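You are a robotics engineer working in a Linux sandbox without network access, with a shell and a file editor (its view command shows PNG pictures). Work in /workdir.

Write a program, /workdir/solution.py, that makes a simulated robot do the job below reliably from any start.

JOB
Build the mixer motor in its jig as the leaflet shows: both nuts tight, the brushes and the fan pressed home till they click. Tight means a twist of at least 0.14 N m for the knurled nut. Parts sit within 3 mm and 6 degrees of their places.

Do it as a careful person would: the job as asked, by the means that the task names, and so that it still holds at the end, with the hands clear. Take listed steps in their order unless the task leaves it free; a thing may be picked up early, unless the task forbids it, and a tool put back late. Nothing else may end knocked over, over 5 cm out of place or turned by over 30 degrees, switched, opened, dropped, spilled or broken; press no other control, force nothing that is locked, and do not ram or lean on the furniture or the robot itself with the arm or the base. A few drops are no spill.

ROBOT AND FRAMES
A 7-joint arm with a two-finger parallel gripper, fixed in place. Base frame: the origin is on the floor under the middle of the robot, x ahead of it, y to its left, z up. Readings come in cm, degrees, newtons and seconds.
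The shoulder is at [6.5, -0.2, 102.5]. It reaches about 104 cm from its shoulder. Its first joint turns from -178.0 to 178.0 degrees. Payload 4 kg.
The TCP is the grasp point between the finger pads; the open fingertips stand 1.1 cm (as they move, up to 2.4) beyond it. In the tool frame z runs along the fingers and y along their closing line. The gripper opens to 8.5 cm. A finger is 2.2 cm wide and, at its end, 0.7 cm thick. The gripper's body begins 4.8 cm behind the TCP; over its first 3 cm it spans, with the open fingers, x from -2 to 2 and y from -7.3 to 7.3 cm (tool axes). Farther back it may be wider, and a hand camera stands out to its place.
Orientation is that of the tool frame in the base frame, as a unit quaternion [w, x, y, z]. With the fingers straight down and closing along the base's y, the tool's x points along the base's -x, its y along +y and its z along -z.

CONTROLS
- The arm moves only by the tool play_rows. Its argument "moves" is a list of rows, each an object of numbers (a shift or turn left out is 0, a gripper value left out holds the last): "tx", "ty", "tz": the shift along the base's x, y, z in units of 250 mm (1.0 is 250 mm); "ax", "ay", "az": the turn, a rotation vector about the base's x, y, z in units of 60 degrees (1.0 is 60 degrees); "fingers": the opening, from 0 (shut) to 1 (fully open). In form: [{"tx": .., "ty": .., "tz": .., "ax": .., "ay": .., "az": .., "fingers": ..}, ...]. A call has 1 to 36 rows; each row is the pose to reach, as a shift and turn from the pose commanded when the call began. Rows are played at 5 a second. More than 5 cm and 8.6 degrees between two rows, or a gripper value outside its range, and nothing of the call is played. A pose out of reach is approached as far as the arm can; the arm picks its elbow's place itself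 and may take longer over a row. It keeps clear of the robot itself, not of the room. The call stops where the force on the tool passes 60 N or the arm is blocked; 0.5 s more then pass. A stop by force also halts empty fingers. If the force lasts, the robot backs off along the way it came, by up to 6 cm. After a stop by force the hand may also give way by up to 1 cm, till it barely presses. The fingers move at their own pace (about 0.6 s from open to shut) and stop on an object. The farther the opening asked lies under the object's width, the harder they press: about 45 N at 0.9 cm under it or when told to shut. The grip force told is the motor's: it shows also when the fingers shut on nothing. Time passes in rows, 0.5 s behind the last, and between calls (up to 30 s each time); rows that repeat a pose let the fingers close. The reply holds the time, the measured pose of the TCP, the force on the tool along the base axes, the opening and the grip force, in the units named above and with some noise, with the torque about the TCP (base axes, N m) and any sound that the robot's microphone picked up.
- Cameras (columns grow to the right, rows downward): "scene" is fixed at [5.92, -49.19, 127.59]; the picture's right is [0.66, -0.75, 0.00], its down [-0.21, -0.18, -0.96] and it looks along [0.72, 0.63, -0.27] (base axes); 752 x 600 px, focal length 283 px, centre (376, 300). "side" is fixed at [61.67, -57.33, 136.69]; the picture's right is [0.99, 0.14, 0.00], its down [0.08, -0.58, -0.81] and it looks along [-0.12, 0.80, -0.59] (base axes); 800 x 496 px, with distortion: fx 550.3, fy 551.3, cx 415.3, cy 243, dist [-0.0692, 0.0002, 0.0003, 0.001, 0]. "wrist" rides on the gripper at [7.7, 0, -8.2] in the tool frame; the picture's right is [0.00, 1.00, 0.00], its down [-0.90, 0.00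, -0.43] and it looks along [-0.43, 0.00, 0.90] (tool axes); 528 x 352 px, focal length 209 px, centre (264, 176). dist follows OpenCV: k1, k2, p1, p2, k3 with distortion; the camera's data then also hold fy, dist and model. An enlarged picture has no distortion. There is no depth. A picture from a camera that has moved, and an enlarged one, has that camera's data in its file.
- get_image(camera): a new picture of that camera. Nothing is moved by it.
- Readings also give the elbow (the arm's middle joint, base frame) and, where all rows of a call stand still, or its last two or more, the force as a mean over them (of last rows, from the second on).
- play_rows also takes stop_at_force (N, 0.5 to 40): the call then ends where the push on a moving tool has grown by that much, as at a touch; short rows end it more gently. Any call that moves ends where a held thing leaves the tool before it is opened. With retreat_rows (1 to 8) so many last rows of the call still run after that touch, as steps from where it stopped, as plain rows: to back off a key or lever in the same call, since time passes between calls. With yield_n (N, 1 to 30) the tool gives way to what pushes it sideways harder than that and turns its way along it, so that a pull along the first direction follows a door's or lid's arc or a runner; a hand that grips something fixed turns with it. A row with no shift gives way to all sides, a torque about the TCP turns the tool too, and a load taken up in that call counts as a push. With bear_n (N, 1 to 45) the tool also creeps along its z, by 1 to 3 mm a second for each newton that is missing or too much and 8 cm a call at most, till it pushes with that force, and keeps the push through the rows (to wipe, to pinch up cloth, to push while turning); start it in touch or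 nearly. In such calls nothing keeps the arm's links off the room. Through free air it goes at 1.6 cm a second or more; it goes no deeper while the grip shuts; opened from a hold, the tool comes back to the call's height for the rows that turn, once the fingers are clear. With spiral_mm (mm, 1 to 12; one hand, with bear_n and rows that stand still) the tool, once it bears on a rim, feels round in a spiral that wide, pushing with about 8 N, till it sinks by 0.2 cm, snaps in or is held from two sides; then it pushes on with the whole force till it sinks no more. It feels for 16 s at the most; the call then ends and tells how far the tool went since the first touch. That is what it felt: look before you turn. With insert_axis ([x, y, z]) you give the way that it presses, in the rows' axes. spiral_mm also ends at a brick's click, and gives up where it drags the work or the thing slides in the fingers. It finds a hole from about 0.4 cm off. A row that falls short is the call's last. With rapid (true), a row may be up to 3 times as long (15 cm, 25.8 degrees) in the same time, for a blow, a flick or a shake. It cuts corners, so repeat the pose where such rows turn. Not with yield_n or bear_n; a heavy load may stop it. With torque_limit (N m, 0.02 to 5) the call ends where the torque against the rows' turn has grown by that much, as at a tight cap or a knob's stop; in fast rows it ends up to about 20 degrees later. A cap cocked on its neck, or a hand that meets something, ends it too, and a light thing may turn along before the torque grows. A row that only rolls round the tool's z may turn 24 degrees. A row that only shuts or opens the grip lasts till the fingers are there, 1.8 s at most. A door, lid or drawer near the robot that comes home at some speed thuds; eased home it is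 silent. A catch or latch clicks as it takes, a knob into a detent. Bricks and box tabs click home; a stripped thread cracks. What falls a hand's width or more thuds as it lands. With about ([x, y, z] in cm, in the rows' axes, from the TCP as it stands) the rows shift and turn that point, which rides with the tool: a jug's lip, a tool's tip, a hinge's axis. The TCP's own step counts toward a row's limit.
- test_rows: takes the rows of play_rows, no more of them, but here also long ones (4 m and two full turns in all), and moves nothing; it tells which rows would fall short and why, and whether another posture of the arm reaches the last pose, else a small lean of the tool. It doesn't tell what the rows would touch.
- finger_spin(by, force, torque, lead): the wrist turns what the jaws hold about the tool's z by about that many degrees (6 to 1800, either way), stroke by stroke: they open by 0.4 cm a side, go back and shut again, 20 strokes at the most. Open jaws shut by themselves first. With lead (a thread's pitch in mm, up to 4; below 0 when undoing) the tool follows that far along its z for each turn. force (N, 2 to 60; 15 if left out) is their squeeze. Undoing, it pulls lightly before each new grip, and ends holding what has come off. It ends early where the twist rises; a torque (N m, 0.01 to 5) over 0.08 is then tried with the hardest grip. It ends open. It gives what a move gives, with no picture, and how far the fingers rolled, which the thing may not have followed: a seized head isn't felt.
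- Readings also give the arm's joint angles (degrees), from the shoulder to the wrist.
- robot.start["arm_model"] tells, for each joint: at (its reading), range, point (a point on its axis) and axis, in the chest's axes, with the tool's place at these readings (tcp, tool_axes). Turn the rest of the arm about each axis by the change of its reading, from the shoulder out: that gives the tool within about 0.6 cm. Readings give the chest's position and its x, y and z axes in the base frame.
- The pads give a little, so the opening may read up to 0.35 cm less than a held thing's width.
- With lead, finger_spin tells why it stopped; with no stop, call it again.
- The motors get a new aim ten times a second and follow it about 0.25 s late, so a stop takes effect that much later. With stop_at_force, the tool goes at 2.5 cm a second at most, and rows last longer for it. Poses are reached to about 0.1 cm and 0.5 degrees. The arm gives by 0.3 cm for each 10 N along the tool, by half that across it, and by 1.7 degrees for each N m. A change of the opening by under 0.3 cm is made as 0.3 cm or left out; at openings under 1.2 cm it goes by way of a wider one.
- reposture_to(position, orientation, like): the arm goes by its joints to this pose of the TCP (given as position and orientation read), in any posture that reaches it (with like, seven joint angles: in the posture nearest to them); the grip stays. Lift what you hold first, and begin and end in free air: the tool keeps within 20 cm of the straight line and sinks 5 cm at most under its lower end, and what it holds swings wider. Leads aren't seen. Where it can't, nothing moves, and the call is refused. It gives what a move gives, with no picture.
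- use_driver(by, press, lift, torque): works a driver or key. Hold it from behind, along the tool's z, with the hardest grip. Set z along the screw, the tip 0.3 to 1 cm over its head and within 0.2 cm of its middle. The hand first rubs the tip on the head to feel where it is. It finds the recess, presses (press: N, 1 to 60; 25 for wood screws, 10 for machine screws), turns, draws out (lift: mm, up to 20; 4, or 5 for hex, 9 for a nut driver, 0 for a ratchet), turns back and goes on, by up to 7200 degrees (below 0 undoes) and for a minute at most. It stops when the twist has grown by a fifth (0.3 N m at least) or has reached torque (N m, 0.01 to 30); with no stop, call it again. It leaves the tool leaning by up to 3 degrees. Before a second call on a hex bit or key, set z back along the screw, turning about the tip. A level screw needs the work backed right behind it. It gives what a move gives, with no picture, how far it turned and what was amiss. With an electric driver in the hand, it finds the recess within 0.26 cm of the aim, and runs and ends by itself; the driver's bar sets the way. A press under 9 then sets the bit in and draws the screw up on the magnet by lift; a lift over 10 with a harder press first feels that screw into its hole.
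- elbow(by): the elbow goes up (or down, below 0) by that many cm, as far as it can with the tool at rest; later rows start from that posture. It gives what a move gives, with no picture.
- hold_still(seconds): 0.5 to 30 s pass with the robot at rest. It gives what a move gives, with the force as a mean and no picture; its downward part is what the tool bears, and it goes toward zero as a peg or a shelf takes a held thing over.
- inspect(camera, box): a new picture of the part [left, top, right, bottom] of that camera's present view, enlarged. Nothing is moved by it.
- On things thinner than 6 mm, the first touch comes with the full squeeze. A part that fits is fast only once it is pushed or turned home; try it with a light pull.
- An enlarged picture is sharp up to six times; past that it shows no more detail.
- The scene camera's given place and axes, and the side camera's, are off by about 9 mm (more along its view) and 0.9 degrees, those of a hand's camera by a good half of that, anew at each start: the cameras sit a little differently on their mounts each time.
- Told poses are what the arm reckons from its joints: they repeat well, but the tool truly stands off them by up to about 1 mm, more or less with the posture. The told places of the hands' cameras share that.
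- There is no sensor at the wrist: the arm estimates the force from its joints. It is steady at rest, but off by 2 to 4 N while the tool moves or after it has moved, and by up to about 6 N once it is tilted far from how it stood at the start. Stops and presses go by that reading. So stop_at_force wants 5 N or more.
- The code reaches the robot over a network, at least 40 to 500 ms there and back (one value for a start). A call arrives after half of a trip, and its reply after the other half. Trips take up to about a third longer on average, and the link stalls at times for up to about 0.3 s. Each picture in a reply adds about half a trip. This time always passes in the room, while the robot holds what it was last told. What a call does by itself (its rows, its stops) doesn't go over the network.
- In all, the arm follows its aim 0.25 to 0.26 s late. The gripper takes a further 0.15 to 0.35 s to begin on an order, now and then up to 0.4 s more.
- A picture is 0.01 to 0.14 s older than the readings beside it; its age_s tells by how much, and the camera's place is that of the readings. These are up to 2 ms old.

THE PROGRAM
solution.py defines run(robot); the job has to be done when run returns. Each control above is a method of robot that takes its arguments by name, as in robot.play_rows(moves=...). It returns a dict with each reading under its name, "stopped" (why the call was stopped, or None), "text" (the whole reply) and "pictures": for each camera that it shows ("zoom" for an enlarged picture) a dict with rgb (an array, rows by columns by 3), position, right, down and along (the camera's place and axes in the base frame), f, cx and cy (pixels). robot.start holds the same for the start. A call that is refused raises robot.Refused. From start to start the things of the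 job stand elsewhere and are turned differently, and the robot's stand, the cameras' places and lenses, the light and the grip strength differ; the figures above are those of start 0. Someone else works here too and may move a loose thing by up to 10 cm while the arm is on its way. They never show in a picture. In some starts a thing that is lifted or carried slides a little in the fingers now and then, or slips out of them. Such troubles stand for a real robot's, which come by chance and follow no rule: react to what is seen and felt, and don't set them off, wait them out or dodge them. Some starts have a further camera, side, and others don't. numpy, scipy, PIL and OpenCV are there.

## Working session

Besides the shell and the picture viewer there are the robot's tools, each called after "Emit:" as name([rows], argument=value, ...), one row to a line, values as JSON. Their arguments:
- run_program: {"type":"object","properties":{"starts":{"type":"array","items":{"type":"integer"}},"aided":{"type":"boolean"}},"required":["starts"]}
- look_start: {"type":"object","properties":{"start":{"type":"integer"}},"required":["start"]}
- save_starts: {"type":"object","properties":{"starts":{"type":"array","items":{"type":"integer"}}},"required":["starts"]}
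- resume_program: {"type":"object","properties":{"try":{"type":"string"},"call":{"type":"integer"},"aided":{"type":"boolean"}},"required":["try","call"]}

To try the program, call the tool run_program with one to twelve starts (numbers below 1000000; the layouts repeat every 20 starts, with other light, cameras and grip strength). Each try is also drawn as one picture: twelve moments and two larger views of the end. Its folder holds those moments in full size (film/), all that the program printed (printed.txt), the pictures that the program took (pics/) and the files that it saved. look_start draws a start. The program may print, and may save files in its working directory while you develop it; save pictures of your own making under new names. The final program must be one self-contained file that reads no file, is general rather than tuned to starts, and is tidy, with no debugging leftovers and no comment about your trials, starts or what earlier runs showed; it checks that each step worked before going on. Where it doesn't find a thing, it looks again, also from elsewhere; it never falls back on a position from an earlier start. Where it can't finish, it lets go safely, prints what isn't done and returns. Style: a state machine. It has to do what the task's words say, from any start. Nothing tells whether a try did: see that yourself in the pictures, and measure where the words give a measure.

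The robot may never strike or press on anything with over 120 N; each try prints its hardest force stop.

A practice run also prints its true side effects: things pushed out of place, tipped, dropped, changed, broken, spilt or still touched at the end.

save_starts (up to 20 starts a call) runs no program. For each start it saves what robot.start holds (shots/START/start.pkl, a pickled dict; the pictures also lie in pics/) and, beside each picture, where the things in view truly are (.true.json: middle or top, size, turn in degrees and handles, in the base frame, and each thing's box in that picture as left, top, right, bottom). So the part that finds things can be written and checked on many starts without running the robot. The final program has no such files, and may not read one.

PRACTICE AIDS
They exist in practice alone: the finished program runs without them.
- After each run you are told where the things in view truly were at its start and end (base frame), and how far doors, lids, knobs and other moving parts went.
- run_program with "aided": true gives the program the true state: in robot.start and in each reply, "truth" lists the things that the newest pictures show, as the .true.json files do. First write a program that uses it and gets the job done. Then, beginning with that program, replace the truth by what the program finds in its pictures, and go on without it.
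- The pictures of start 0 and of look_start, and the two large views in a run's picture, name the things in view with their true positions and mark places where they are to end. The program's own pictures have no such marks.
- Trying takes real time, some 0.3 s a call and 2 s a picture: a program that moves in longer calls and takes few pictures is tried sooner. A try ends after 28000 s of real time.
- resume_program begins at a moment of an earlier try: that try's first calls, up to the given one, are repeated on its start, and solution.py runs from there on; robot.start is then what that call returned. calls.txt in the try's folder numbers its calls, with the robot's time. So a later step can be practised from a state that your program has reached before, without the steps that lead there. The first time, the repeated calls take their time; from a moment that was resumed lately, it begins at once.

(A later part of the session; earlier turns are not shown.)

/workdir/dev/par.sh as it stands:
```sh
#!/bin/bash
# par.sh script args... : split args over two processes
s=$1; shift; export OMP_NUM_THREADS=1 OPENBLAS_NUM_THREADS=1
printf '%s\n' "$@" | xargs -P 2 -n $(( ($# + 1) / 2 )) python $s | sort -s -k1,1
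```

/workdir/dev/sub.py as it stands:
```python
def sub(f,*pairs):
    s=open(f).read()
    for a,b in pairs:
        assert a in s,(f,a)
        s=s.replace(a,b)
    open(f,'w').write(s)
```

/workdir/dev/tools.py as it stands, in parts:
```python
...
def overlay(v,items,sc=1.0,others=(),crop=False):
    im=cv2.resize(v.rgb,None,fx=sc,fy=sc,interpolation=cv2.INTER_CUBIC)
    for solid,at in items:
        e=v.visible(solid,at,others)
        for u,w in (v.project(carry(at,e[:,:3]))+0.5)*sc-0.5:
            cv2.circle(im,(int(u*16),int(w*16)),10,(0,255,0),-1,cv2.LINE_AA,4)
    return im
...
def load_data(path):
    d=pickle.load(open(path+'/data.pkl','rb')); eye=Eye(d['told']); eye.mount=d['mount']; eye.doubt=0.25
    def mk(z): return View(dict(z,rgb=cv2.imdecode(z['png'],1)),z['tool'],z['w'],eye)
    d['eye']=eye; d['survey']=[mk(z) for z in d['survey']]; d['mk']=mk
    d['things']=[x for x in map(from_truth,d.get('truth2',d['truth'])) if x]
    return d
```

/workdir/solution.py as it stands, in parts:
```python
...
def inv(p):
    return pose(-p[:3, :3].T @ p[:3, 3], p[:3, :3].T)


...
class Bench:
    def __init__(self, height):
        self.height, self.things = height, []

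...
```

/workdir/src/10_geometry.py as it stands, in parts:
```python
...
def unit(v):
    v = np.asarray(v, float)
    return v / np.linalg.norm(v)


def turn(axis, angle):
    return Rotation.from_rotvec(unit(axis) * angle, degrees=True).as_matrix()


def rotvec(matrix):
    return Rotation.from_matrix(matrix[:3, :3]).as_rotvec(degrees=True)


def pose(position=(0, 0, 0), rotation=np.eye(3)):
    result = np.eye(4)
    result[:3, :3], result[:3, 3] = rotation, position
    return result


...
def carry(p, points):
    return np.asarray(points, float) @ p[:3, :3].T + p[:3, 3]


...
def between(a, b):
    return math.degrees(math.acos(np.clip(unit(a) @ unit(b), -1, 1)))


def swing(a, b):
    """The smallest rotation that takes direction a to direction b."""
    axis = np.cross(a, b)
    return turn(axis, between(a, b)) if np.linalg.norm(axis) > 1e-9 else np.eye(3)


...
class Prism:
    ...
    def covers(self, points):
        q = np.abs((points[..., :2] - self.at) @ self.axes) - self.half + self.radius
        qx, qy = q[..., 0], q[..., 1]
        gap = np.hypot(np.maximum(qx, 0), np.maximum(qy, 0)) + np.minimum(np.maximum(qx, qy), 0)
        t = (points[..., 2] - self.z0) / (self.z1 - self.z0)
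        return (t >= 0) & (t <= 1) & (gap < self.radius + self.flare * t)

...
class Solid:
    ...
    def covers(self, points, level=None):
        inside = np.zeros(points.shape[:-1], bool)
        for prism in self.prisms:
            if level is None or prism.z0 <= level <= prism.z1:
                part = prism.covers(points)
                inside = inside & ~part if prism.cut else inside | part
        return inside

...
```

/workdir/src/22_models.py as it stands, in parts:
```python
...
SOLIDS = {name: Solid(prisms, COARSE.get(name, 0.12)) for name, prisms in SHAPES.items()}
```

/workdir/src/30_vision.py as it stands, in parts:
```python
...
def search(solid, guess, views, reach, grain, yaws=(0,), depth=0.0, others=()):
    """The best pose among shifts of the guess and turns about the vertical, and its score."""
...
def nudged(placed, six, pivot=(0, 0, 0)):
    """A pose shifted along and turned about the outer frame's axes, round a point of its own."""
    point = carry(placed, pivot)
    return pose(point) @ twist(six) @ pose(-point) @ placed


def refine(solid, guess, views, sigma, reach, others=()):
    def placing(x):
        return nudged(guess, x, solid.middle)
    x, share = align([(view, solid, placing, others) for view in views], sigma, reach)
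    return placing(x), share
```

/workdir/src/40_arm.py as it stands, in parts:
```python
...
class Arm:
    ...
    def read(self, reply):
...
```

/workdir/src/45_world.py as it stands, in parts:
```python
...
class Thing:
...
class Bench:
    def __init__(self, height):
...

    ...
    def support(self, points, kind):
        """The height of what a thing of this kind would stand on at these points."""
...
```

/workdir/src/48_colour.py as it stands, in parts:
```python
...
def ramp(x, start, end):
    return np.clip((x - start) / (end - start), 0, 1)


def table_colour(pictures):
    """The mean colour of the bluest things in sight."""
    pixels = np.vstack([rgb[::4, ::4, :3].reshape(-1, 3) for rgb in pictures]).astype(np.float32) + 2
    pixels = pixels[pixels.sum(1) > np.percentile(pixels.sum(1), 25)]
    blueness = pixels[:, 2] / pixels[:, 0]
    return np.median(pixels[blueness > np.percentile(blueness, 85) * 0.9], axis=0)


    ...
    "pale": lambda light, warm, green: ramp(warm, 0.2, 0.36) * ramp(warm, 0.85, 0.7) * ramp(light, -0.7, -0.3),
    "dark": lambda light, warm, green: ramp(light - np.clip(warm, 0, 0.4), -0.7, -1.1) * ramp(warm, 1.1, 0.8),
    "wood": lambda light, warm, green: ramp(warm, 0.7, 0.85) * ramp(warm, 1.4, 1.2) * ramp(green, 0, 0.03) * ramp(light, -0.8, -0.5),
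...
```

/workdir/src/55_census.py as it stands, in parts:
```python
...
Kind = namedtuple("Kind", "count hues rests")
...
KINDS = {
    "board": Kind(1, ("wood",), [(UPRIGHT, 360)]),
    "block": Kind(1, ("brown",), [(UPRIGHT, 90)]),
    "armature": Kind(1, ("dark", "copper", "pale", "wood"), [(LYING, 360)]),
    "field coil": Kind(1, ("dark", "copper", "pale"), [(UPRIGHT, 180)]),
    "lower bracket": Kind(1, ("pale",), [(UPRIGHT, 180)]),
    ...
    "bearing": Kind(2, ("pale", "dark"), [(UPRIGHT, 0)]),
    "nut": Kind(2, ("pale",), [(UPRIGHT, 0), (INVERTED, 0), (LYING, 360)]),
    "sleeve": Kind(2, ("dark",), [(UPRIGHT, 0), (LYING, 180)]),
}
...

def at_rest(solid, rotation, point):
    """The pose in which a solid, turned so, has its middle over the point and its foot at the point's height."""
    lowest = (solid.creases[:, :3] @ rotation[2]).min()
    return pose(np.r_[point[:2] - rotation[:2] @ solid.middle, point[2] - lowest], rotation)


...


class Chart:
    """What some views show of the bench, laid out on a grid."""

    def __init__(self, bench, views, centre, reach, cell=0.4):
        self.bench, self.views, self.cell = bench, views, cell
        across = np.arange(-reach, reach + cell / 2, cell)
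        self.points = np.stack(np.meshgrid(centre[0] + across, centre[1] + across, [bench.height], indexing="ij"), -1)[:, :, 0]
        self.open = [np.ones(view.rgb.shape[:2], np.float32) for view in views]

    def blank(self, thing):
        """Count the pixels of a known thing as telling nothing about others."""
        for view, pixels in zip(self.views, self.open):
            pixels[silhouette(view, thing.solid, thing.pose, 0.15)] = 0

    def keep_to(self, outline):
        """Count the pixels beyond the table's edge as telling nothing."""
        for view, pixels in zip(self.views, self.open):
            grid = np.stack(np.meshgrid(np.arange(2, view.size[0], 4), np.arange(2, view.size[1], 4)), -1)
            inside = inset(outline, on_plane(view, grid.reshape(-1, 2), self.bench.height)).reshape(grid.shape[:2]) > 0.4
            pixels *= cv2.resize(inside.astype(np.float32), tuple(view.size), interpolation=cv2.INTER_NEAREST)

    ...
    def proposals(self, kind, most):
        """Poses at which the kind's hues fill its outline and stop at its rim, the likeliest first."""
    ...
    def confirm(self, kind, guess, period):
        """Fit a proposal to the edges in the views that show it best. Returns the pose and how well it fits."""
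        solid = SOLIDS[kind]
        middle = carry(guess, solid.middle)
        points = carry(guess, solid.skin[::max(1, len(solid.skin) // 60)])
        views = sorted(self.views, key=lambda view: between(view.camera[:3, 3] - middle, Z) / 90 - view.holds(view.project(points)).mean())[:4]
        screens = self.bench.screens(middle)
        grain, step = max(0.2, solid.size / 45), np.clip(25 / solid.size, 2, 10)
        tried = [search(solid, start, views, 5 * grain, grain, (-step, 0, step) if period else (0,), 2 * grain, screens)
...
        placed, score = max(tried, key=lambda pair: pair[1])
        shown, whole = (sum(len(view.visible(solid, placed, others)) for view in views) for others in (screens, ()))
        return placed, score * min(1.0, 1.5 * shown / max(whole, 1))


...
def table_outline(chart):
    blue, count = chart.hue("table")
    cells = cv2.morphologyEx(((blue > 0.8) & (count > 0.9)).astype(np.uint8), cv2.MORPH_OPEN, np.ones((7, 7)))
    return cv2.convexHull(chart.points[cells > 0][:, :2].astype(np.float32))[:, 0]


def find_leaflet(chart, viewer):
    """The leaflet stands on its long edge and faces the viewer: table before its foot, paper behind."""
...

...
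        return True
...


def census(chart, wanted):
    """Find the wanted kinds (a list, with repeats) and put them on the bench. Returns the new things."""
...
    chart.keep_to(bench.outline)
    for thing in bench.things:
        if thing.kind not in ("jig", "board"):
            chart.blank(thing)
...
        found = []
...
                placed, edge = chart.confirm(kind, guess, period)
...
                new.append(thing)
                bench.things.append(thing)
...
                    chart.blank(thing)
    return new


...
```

View /tmp/m1.png

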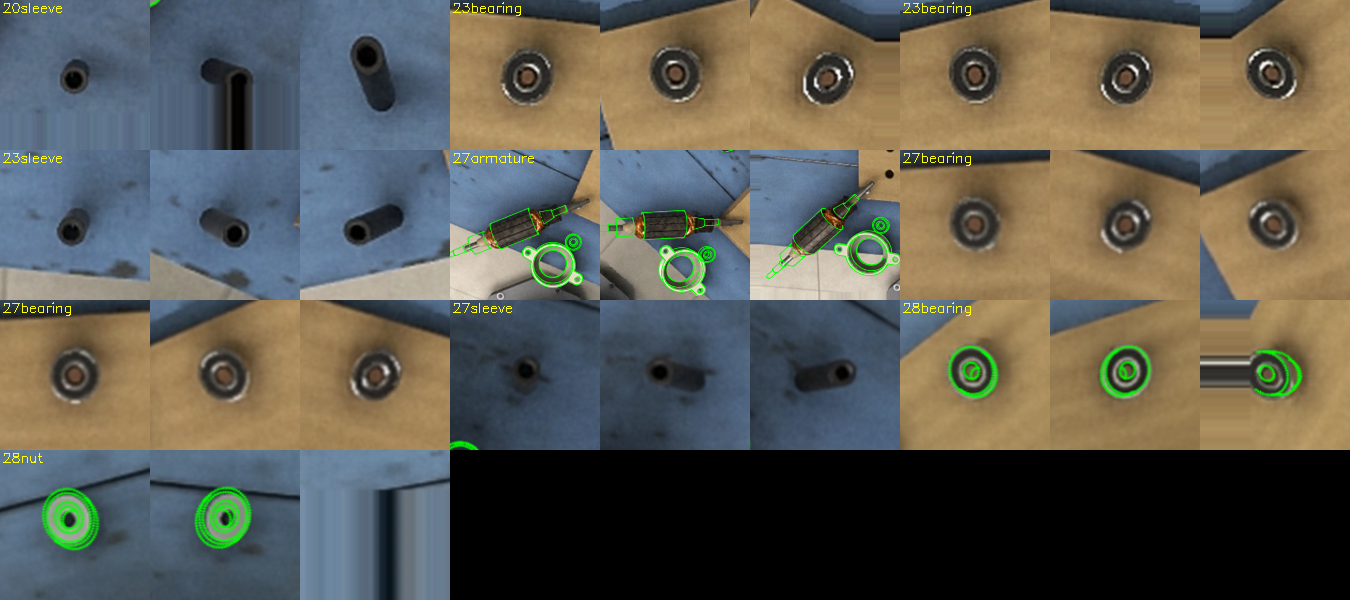

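```bash
cd /workdir && python - <<'E'
exec(open('dev/sub.py').read())
s=open('src/55_census.py').read()
a=s.index('def census(')
s=s[:a]+'''def overlaps(thing, other):
    """Whether two things would have to fill the same space."""
    small, big = sorted((thing, other), key=lambda one: one.solid.size)
    if np.linalg.norm(thing.centre - other.centre) < 0.6 * small.solid.size + 0.3:
        return True
    return big.solid.covers(carry(inv(big.pose), small.skin)).mean() > 0.35


def census(chart, wanted):
    """Find the wanted kinds (a list, with repeats) and put them on the bench. Returns the new things."""
    bench, wanted, new = chart.bench, list(wanted), []
    chart.keep_to(bench.outline)
    for thing in bench.things:
        if thing.kind not in ("jig", "board"):
            chart.blank(thing)
    small = [kind for kind in KINDS if KINDS[kind].count == 2]
    for kinds in [[kind] for kind in KINDS if kind not in small] + [small]:
        found = []
        for kind in set(kinds) & set(wanted):
            for hue, guess, period in chart.proposals(kind, 30 if kind in small else 4):
                placed, edge = chart.confirm(kind, guess, period)
                found.append((edge + 0.3 * hue, Thing(kind, placed)))
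        found.sort(key=lambda pair: -pair[0])
        note("census", kinds=kinds, found=found)
        for score, thing in found:
            if score > 0.36 and thing.kind in wanted and not any(overlaps(thing, other) for other in bench.things + bench.mirages):
                wanted.remove(thing.kind)
                new.append(thing)
                bench.things.append(thing)
                if thing.kind != "board":
                    chart.blank(thing)
    return new


def settled(bench, kind, placed):
    """The nearest pose in which the thing rests flat on its support, and by how many cm it differs."""
    solid, options = SOLIDS[kind], []
    middle = carry(placed, solid.middle)
    for rest, _ in KINDS[kind].rests:
        up = placed[:3, :3] @ rest[2]
        if kind in ROLLERS and abs(rest[2, 2]) < 0.5:
            up = unit(Z - placed[2, 2] * placed[:3, 2] + 1e-9)
        flat = at_rest(solid, swing(up, Z) @ placed[:3, :3], np.r_[middle[:2], bench.support(middle, kind)])
        options.append((flat, np.linalg.norm(carry(flat, solid.skin) - carry(placed, solid.skin), axis=1).max()))
    return min(options, key=lambda pair: pair[1])


def fit_closely(bench, thing, views):
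    """Fit a loose thing to close views. Returns its pose, the share of its contour found, and whether it rests flat."""
    solid, screens = thing.solid, bench.screens(thing.centre, thing)
    rough = max(0.14, solid.size / 40)

    def best_of(guesses, keep):
        tried = sorted((search(solid, guess, views, 6 * rough, rough, (0,), 5 * rough, screens) for guess in guesses), key=lambda pair: -pair[1])
        fits = [refine(solid, guess, views, (0.4, 0.4, 0.4, 6, 6, 5), 0.3, screens) for guess, _ in tried[:keep]]
        return max(fits, key=lambda pair: pair[1])

    guesses = likely_turns(thing.kind, thing.pose)
    if thing.kind in ("nut", "sleeve"):
        guesses += [nudged(thing.pose, np.r_[0, 0, 0, rotvec(turn(Z, yaw) @ rest @ inv(thing.pose)[:3, :3])], solid.middle)
                    for rest, period in KINDS[thing.kind].rests for yaw in range(0, period or 1, 30)]
    placed, share = best_of(guesses, 2)
    flat, off = settled(bench, thing.kind, placed)
    if off > 0.3 or share < 0.4:
        leans = [nudged(placed, np.r_[0, 0, 0, turn(Z, yaw) @ X * angle], solid.middle)
                 for angle in np.array([0.5, 1]) * min(24, 110 / solid.size) for yaw in range(0, 360, 45)]
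        placed, share = max((placed, share), best_of(leans, 3), key=lambda pair: pair[1])
        flat, off = settled(bench, thing.kind, placed)
    note("free fit", share=share, off=off)
    if off < 0.45:
        flat, flat_share = refine(solid, flat, views, (0.3, 0.3, 0.003, 0.02, 0.02, 3), 0.2, screens)
        if off < 0.2 or flat_share > share - 0.06:
            return flat, flat_share, True
    return placed, share, False
'''
a=s.index('        guesses = [guess]\n'); b=s.index('        placed, score = max(tried')
s=s[:a]+'''        tried = [search(solid, start, views, 5 * grain, grain, (-step, 0, step) if period else (0,), 2 * grain, screens)
                 for start in likely_turns(kind, guess)]
'''+s[b:]
s=s.replace('''class Chart:''','''def likely_turns(kind, placed):
    """The pose, and those that a thing of this kind is easily mistaken in."""
    pivot, step = {"brush": ((-0.85, 0, 0), 30), "armature": ((0, 0, 7.3), 180), "board": ((0, 0, 0), 180), "fan": ((0, 0, 0), 10)}.get(kind, ((0, 0, 0), 360))
    return [nudged(placed, (0, 0, 0, 0, 0, yaw), pivot) for yaw in range(0, 30 if kind == "fan" else 360, step)]


class Chart:''').replace('''    "sleeve": Kind(2, ("dark",), [(UPRIGHT, 0), (LYING, 180)]),
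}''','''    "sleeve": Kind(2, ("dark",), [(UPRIGHT, 0), (LYING, 180)]),
}
ROLLERS = ("armature", "sleeve", "nut")''').replace('''Kind(2, ("pale",), [(UPRIGHT, 0)])''','''Kind(2, ("pale",), [(UPRIGHT, 0), (INVERTED, 0), (LYING, 360)])''').replace("UPRIGHT, LYING = np.eye(3), turn(Y, 90)","UPRIGHT, LYING, INVERTED = np.eye(3), turn(Y, 90), turn(Y, 180)")
open('src/55_census.py','w').write(s)
sub('src/48_colour.py',('''ramp(light, -0.4, -0.8) * ramp(warm, 1.1, 0.8),''','''ramp(light - np.clip(warm, 0, 0.4), -0.7, -1.1) * ramp(warm, 1.1, 0.8),'''))
sub('src/45_world.py',("self.height, self.things = height, []","self.height, self.outline = height, None\n        self.things, self.mirages = [], []"))
E
cat > dev/t_census.py <<'E'
exec(open('/workdir/dev/tools.py').read())
import os,time
V=int(os.environ.get('V',0))
for p in sys.argv[1:]:
    if not os.path.exists(p+'/data.pkl'): continue
    d=load_data(p); views=d['survey']; d['eye'].table=table_colour([v.rgb for v in views]); t0=time.time()
    def near(th,kind=True):
        T=[t for t in d['things'] if t.kind==th.kind or not kind]
        return min(T,key=lambda t:np.linalg.norm(t.centre-th.centre)) if T else th
    def err(th,kind=True): return np.linalg.norm(near(th,kind).centre-th.centre)
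    rows=[]; last={}
    def note(what,*a,found=(),kinds=(),**k):
        last.update(k)
        for kind in kinds:
            F=[f for f in found if f[1].kind==kind]; good={}
            for s,t in F:
                if err(t)<1.2: good.setdefault(id(near(t)),s)
            bad=[s for s,t in F if err(t,False)>=1.2]
            rows.append(f"{kind[:3]} {'/'.join(f'{g*100:.0f}' for g in good.values()) or '-'}|{100*max(bad or [0]):.0f}")
    bench=Bench(d['jig'][2,3]); jig=Thing('jig',d['jig']); bench.things=[jig]
    chart=Chart(bench,views,jig.centre,62)
    bench.outline=table_outline(chart); leaf=find_leaflet(Chart(bench,views,jig.centre,70,0.8),d['shoulder']); bench.things+=leaf
    new=leaf+census(chart,[k for k,v in KINDS.items() for _ in range(v.count)])
    miss=[t.kind for t in d['things'] if not any(n.kind==t.kind and np.linalg.norm(n.centre-t.centre)<(1.2 if t.kind!='leaflet' else 2.5) for n in new)]
    print(p[-2:],f'{time.time()-t0:.0f}s',' '.join(rows),'MISS',miss,flush=True)
    rows=[]; t0=time.time()
    for kind,at,zs in d['close']:
        c=carry(at,SOLIDS[kind].middle); T=[t for t in new if t.kind==kind and np.linalg.norm(t.centre-c)<4]
        if not T: continue
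        th=min(T,key=lambda t:np.linalg.norm(t.centre-c)); vs=[d['mk'](z) for z in zs]
        th.pose,share,flat=fit_closely(bench,th,vs); tr=near(th); tilt=between(th.pose[:3,2],Z)+(90 if kind=='brush' else 0)
        dt=abs(tilt-tr.tilt); dt=min(dt,abs(180-tilt-tr.tilt)) if kind in('sleeve','brush') else dt
        odd=err(th)>0.3 or dt>2.5 or not flat or share<0.42
        rows.append(f"{kind[:3]}{100*share:.0f}"+(f"(e{err(th):.1f} t{tilt:.0f}/{tr.tilt} off{last['off']:.2f} {'flat' if flat else 'ODD'})" if odd else ''))
        if odd: cv2.imwrite(f'/tmp/odd_{p[-2:]}_{kind[:4]}{c[0]:.0f}.png',cv2.resize(np.hstack([overlay(v,[(th.solid,th.pose)],others=bench.screens(th.centre,th)) for v in vs]),None,fx=.5,fy=.5,interpolation=cv2.INTER_AREA)[...,::-1])
    print(p[-2:],f'   {time.time()-t0:.0f}s',' '.join(rows),flush=True)
E
rm -f /tmp/odd_*; dev/par.sh dev/t_census.py runs/037_start2[03456789]
```

```text
20 23s boa 90|33 blo 102|0 arm 64|29 fie 66|37 low 80|34 upp 78|18 air 101|23 fan 72|25 bru 81/81|0 bea 90/90|46 nut 83/79|43 sle 101/96|43 MISS []
20    5s arm57 air57 fie57(e0.1 t0/0 off0.98 ODD) upp58 sle65 low62 sle69 bea56 bru49 bea55 bru56 nut64 fan74 nut47
23 24s boa 86|44 blo 93|0 arm 54|30 fie 64|32 low 75|36 upp 86|25 air 91|35 fan 66|22 bru 69/64|0 bea 77/75|37 nut 80/73|45 sle 90/88|53 MISS []
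23    5s air64 low63 sle70 nut52 arm48 fie53(e0.2 t1/0 off0.88 ODD) upp47 sle74 bea62 nut48 bea58 bru49 bru60(e0.2 t94/90 off0.26 ODD) fan56
24 24s boa 88|43 blo 98|0 arm 54|30 fie 67|45 low 79|32 upp 79|27 air 99|27 fan 75|28 bru 76/73|0 bea 91/90|48 nut 91/87|52 sle 75/71|60 MISS ['bearing', 'nut']
24    4s air66 arm48 fie54(e0.2 t1/0 off0.90 ODD) low60 upp58 fan60 sle54(e1.5 t91/72 off0.49 ODD) bru56 bea56 bru51 nut58 sle70
25 24s boa 86|48 blo 102|0 arm 52|29 fie 66|31 low 72|36 upp 82|21 air 102|24 fan 73|15 bru 67/67|0 bea 90/87|43 nut 90/81|39 sle 92/92|42 MISS []
25    5s arm50 fie58(e0.1 t0/0 off0.94 ODD) air67 low59 fan75 nut50 upp63 bea63 sle68 bea59 bru48 bru50 nut66 sle80
26 24s boa 88|50 blo 100|0 arm 52|40 fie 65|28 low 74|39 upp 80|25 air 100|29 fan 70|28 bru 77/71|0 bea 91/87|45 nut 94/90|51 sle 93/92|41 MISS ['bearing', 'nut']
26    5s air62 arm55(e0.1 t88/88 off0.44 ODD) fie56(e0.2 t0/0 off0.92 ODD) low54 sle76 upp54 nut66 bru51 bea58 bru56 sle74 fan60
27 25s boa 81|54 blo 95|0 arm 60|30 fie 64|30 low 78|34 upp 82|28 air 92|27 fan 61|22 bru 74/73|0 bea 71/71|50 nut 85/84|59 sle 88/79|51 MISS []
27    6s low55 arm50(e0.2 t88/88 off0.49 ODD) sle70 air51 fie53(e0.2 t1/0 off0.89 ODD) sle64 upp59(e0.2 t0/0 off0.26 ODD) nut44 fan74(e0.1 t10/10 off0.72 ODD) bea52 bru49 bea56 nut56 bru54
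28 24s boa 91|53 blo 100|0 arm 55|30 fie 66|28 low 77|29 upp 82|20 air 101|19 fan 71|18 bru 78/68|0 bea 87/84|45 nut 95/93|39 sle 98/97|50 MISS []
28    5s air68 fie55(e0.1 t0/0 off0.95 ODD) arm46 sle79 nut64 upp61 nut47 low54 bea64 bru53 bea61 bru47 fan80 sle79
29 24s boa 85|51 blo 96|0 arm 60|30 fie 63|48 low 74|29 upp 82|22 air 95|13 fan 57|15 bru 67/55|0 bea 90/87|38 nut 97/92|35 sle 92/80|34 MISS []
29    5s air65 arm54 low55 fie59(e0.1 t0/0 off0.92 ODD) sle77 nut67 sle75 bea57 upp59 bea62 bru51 fan84(e0.1 t19/19 off1.62 ODD) bru48(e1.7 t90/90 off0.12 flat) nut70
```

```bash
cd /workdir && ls && wc -l src/*.py dev/harness.py && cat mk.sh && cat src/10_geometry.py src/20_parts.py
```

```text
__pycache__
dev
lg
mk.sh
pics
runs
shots
solution.py
src
start0
truth_all.txt
  246 src/10_geometry.py
   54 src/20_parts.py
   52 src/22_models.py
  200 src/30_vision.py
  141 src/40_arm.py
  130 src/45_world.py
   51 src/48_colour.py
   81 src/50_survey.py
  240 src/55_census.py
  147 src/60_grasp.py
  131 src/70_hand.py
  353 src/80_job.py
   95 dev/harness.py
 1921 total
#!/bin/bash
# mk.sh [resume.pkl] [stop tuple] [from state] [hook file]
cd /workdir
{ cat src/*.py; echo "RESUME = '${1:+/workdir/runs/$1}'; STOP = ${2:-None}; FROM_STATE = '$3'"; cat dev/harness.py; [ -n "$4" ] && cat $4; } > solution.py
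python -m py_compile solution.py
import copy
import math
import re
from collections import namedtuple

import cv2
import numpy as np
from scipy.ndimage import binary_fill_holes, distance_transform_edt, maximum_filter
from scipy.optimize import least_squares
from scipy.spatial import cKDTree
from scipy.spatial.transform import Rotation

X, Y, Z = np.eye(3)


# ---------------------------------------------------------------- geometry
# Lengths are in cm and angles in degrees; a pose is a 4 x 4 matrix.

def unit(v):
    v = np.asarray(v, float)
    return v / np.linalg.norm(v)


def turn(axis, angle):
    return Rotation.from_rotvec(unit(axis) * angle, degrees=True).as_matrix()


def rotvec(matrix):
    return Rotation.from_matrix(matrix[:3, :3]).as_rotvec(degrees=True)


def pose(position=(0, 0, 0), rotation=np.eye(3)):
    result = np.eye(4)
    result[:3, :3], result[:3, 3] = rotation, position
    return result


def shift(x=0.0, y=0.0, z=0.0):
    return pose((x, y, z))


def spin(axis, angle):
    return pose(rotation=turn(axis, angle))


def twist(six):
    """The pose for a shift (first three numbers) and a rotation vector (last three)."""
    return pose(six[:3], Rotation.from_rotvec(six[3:], degrees=True).as_matrix())


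def inv(p):
    return pose(-p[:3, :3].T @ p[:3, 3], p[:3, :3].T)


def carry(p, points):
    return np.asarray(points, float) @ p[:3, :3].T + p[:3, 3]


def wrap(angle, period=360):
    return (angle + period / 2) % period - period / 2


def heading(v):
    return math.degrees(math.atan2(v[1], v[0]))


def between(a, b):
    return math.degrees(math.acos(np.clip(unit(a) @ unit(b), -1, 1)))


def swing(a, b):
    """The smallest rotation that takes direction a to direction b."""
    axis = np.cross(a, b)
    return turn(axis, between(a, b)) if np.linalg.norm(axis) > 1e-9 else np.eye(3)


def blend(a, b, share):
    rotation = Rotation.from_rotvec(rotvec(b @ inv(a)) * share, degrees=True).as_matrix()
    return pose(a[:3, 3] + (b[:3, 3] - a[:3, 3]) * share, rotation @ a[:3, :3])


def apart(a, b):
    return float(np.linalg.norm(a[:3, 3] - b[:3, 3]))


def tool_down(yaw):
    """Fingers straight down, the hand camera standing out toward this heading."""
    return turn(Z, yaw) @ np.diag([1.0, -1.0, -1.0])


class Prism:
    """A rectangle with rounded corners, raised from z0 to z1 while it widens by `flare`."""

    def __init__(self, length, width, radius, z0, z1, at=(0, 0), angle=0, flare=0.0, cut=False):
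        self.half, self.radius = np.array([length, width]) / 2, radius
        self.z0, self.z1, self.flare, self.cut = z0, z1, flare, cut
        self.at, self.axes = np.array(at, float), turn(Z, angle)[:2, :2]
        self.rims, self.sides = (0, 1), not cut

    def shows(self, rims=(), sides=False):
        """Say which rims (0 foot, 1 top) and whether the sides make edges in a picture."""
        self.rims, self.sides = rims, sides
        return self

    def covers(self, points):
        q = np.abs((points[..., :2] - self.at) @ self.axes) - self.half + self.radius
        qx, qy = q[..., 0], q[..., 1]
        gap = np.hypot(np.maximum(qx, 0), np.maximum(qy, 0)) + np.minimum(np.maximum(qx, qy), 0)
        t = (points[..., 2] - self.z0) / (self.z1 - self.z0)
        return (t >= 0) & (t <= 1) & (gap < self.radius + self.flare * t)

    def outline(self, step):
        """Points round the foot, and their outward normals."""
        core, points, normals = self.half - self.radius, [], []
        corners = np.array([(1, 1), (-1, 1), (-1, -1), (1, -1), (1, 1)]) * core
        for i in range(4):
            count = math.ceil(self.radius * math.pi / 2 / step)
            for a in (i + (np.arange(count) + 0.5) / count) * math.pi / 2:
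                normals.append((math.cos(a), math.sin(a)))
                points.append(corners[i] + self.radius * np.array(normals[-1]))
            side = (math.cos((i + 1) * math.pi / 2), math.sin((i + 1) * math.pi / 2))
            count = round(np.linalg.norm(corners[i + 1] - corners[i]) / step)
            for t in (np.arange(count) + 0.5) / max(count, 1):
                normals.append(side)
                points.append(corners[i] * (1 - t) + corners[i + 1] * t + self.radius * np.array(side))
        return np.array(points) @ self.axes.T + self.at, np.array(normals) @ self.axes.T


def disc(diameter, z0, z1, at=(0, 0), top=None, cut=False):
    flare = 0.0 if top is None else (top - diameter) / 2
    return Prism(diameter, diameter, diameter / 2, z0, z1, at, flare=flare, cut=cut)


def hole(diameter, z0, z1, at=(0, 0), top=None):
    return disc(diameter, z0, z1, at, top, cut=True)


class Solid:
    """Prisms added and cut in order; it knows its creases, its skin and what it hides."""
    CELL = 0.05

    def __init__(self, prisms, step=0.15):
        self.prisms, self.step = prisms, step
        rims = [np.c_[p + n * prism.flare * t, np.full(len(p), z)]
                for prism in prisms if not prism.cut for p, n in [prism.outline(0.1)]
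                for t, z in ((0, prism.z0), (1, prism.z1))]
        self.low, self.high = np.vstack(rims).min(0), np.vstack(rims).max(0)
        self.middle = (self.low + self.high) / 2
        self.size = np.linalg.norm(self.high - self.low) / 2
        self.cell = max(self.CELL, (np.prod(self.high - self.low) / 3e6) ** (1 / 3))
        axes = [np.arange(a + self.cell / 2, b, self.cell) for a, b in zip(self.low, self.high)]
        plane = np.stack(np.meshgrid(axes[0], axes[1], [0.0], indexing="ij"), -1)[:, :, 0]
        self.grid = np.stack([self.covers(plane + Z * z, z) for z in axes[2]], -1)
        self.creases = self.find_creases()
        self.walls = [(prism, *prism.outline(min(0.05, prism.radius / 3)))
                      for prism in prisms if prism.z1 - prism.z0 > 0.25 and prism.sides]
        self.skin = self.find_skin(max(0.3, 1.6 * step))
        self.zone = None

    def covers(self, points, level=None):
        inside = np.zeros(points.shape[:-1], bool)
        for prism in self.prisms:
            if level is None or prism.z0 <= level <= prism.z1:
                part = prism.covers(points)
                inside = inside & ~part if prism.cut else inside | part
        return inside

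    def find_creases(self):
        """Rim points at which the surface folds: their places, tangents and outward directions."""
        angles = (np.arange(24) + 0.5) * math.pi / 12
        found = []
        for prism in self.prisms:
            p, n = prism.outline(self.step)
            n3 = np.c_[n, np.zeros(len(n))]
            ring = np.cos(angles)[:, None, None] * n3 + np.sin(angles)[:, None, None] * Z
            for t in prism.rims:
                points = np.c_[p + n * prism.flare * t, np.full(len(p), (prism.z0, prism.z1)[t])]
                inside = self.covers(points + 0.015 * ring)
                share = inside.mean(0)
                keep = (share > 0.1) & (share < 0.9) & (np.abs(share - 0.5) > 0.07)
                outward = (ring * ~inside[..., None]).sum(0)[keep]
                outward /= np.linalg.norm(outward, axis=1, keepdims=True)
                found.append(np.hstack([points[keep], np.cross(Z, n3[keep]), outward]))
        found = np.vstack(found)
        twins = cKDTree(found[:, :3]).query_pairs(self.step / 4, output_type="ndarray")
        return np.delete(found, twins[:, 1], 0)

    def find_skin(self, step):
        padded = np.pad(self.grid, 1)
        core = padded.copy()
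        for axis in range(3):
            core &= np.roll(padded, 1, axis) & np.roll(padded, -1, axis)
        points = (np.argwhere(padded & ~core) - 0.5) * self.cell + self.low
        points = points[np.argsort(-np.linalg.norm(points - self.middle, axis=1), kind="stable")]
        cells = np.floor(points / step).astype(int) @ np.array([1, 1 << 10, 1 << 20])
        return points[np.unique(cells, return_index=True)[1]]

    def contours(self, eye):
        """The creases and the walls' outlines, as seen from this point in the solid's frame."""
        found = [self.creases]
        for prism, p, n in self.walls:
            height = prism.z1 - prism.z0
            facing = ((eye[:2] - p) * n).sum(1) - prism.flare / height * (eye[2] - prism.z0)
            count = math.ceil(height / self.step)
            t = ((np.arange(count) + 0.5) / count)[:, None]
            for i in np.flatnonzero(facing * np.roll(facing, 1) < 0):
                share = facing[i] / (facing[i] - facing[i - 1])
                outward = np.r_[unit(n[i] + (n[i - 1] - n[i]) * share), 0]
                run = outward * prism.flare + Z * height
                points = np.r_[p[i] + (p[i - 1] - p[i]) * share, prism.z0] + t * run
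                found.append(np.hstack([points, np.tile(np.r_[unit(run), outward], (count, 1))]))
        lines = np.vstack(found[1:] + [np.zeros((0, 9))])
        bare = self.covers(lines[:, :3] - 0.03 * lines[:, 6:]) & ~self.covers(lines[:, :3] + 0.03 * lines[:, 6:])
        edges = np.vstack([self.creases, lines[bare]])
        return edges if self.zone is None else edges[self.zone(edges[:, :3])]

    def within(self, zone):
        """The same solid, showing only the contour points that pass this test."""
        part = copy.copy(self)
        part.zone = zone
        return part

    def hides(self, points, eye):
        """Which points the solid hides from the eye (all in the solid's frame)."""
        rays = eye - points
        length = np.linalg.norm(rays, axis=1)
        rays /= length[:, None]
        enter, leave = ray_span(points, rays, self.low, self.high)
        enter, leave = np.maximum(enter, 0), np.minimum(leave, length)
        hidden, crossing = np.zeros(len(points), bool), np.flatnonzero(enter < leave)
        if len(crossing):
            t = np.arange(0, (leave - enter)[crossing].max(), 2 * self.cell, dtype=np.float32)
            first = (points + rays * enter[:, None] - self.low)[crossing] / self.cell
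            cells = (first.astype(np.float32)[:, None]
                     + (rays[crossing] / self.cell).astype(np.float32)[:, None] * t[:, None]).astype(np.int32)
            cells = np.clip(cells, 0, np.array(self.grid.shape) - 1)
            solid = self.grid[cells[..., 0], cells[..., 1], cells[..., 2]]
            hidden[crossing] = (solid & (t < (leave - enter)[crossing, None])).any(1)
        return hidden


def ray_span(origins, rays, low, high):
    """Where rays enter and leave a box."""
    rays = np.where(np.abs(rays) < 1e-9, 1e-9, rays)
    a, b = (low - origins) / rays, (high - origins) / rays
    return np.minimum(a, b).max(-1), np.maximum(a, b).min(-1)


# ---------------------------------------------------------------- the hand

def tip_reach(opening):
    """How far the fingertips stand beyond the TCP."""
    return 1.13 + math.sqrt(5.715 ** 2 - (opening / 2 - 0.55) ** 2) - 4.355


def hand_boxes(opening):
    """The hand as boxes in the tool's frame: low corners, high corners, radii of the upright edges."""
    tip, y = tip_reach(opening), opening / 2
    finger = [(1.1, y, y + 0.75, tip - 3.8, tip),
              (0.8, y + 0.7, y + 1.4, tip - 3.8, tip - 0.6),
              (1.95, y + 0.1, y + 1.7, tip - 5.2, tip - 3.8),
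              (1.4, y + 0.1, y + 3.15, tip - 5.7, tip - 4.4),
              (1.95, 0.6 + y * 0.3, min(y + 4.4, 7.3), tip - 7.2, tip - 5.2),
              (1.95, 0.0, 6.2 + y * 0.26, -9.5, tip - 7.2)]
    boxes = [(-x, min(s * a, s * b), z0, x, max(s * a, s * b), z1, 0) for x, a, b, z0, z1 in finger for s in (1, -1)]
    boxes += [(-2.0, -3.8, -7.9, 2.0, 3.8, -4.8, 0),      # palm
              (-3.8, -3.8, -14.2, 3.8, 3.8, -7.9, 3.8),
              (-5.0, -1.6, -14.2, -3.5, 1.6, -10.0, 0),   # cable socket
              (3.0, -1.2, -14.0, 7.0, 1.2, -9.5, 0),      # camera and its bracket
              (5.5, -2.3, -12.5, 11.0, 2.3, -6.4, 0),
              (0.0, -4.8, -19.0, 8.0, 4.8, -14.2, 1.5),
              (-4.8, -4.8, -36.0, 4.8, 4.8, -14.2, 4.8)]  # wrist
    boxes = np.array(boxes)
    return boxes[:, :3], boxes[:, 3:6], boxes[:, 6]


SEEN_BOXES = slice(0, 13)


def hand_gap(tool, opening, points, most=3.0):
    """The distance from the hand to the nearest of the points, up to `most`."""
    low, high, radius = hand_boxes(opening)
    local = carry(inv(tool), points)
    local = local[((local > low.min(0) - most) & (local < high.max(0) + most)).all(1)]
    gap = most
    for a, b, r in zip(low, high, radius):
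        q = np.abs(local - (a + b) / 2) - (b - a) / 2
        q = q[q.max(1) < gap]
        if len(q):
            side = np.hypot(*np.maximum(q[:, :2] + r, 0).T) + np.minimum((q[:, :2] + r).max(1), 0) - r
            depth = np.minimum(np.maximum(side, q[:, 2]), 0)
            gap = min(gap, (np.hypot(np.maximum(side, 0), np.maximum(q[:, 2], 0)) + depth).min())
    return float(gap)


def hand_lowest(tool, opening):
    low, high, radius = hand_boxes(opening)
    up = tool[2, :3]
    half = (high - low) / 2 - radius[:, None] * (1, 1, 0)
    return float(((low + high) / 2 @ up - half @ np.abs(up) - radius * np.hypot(*up[:2])).min() + tool[2, 3])
```

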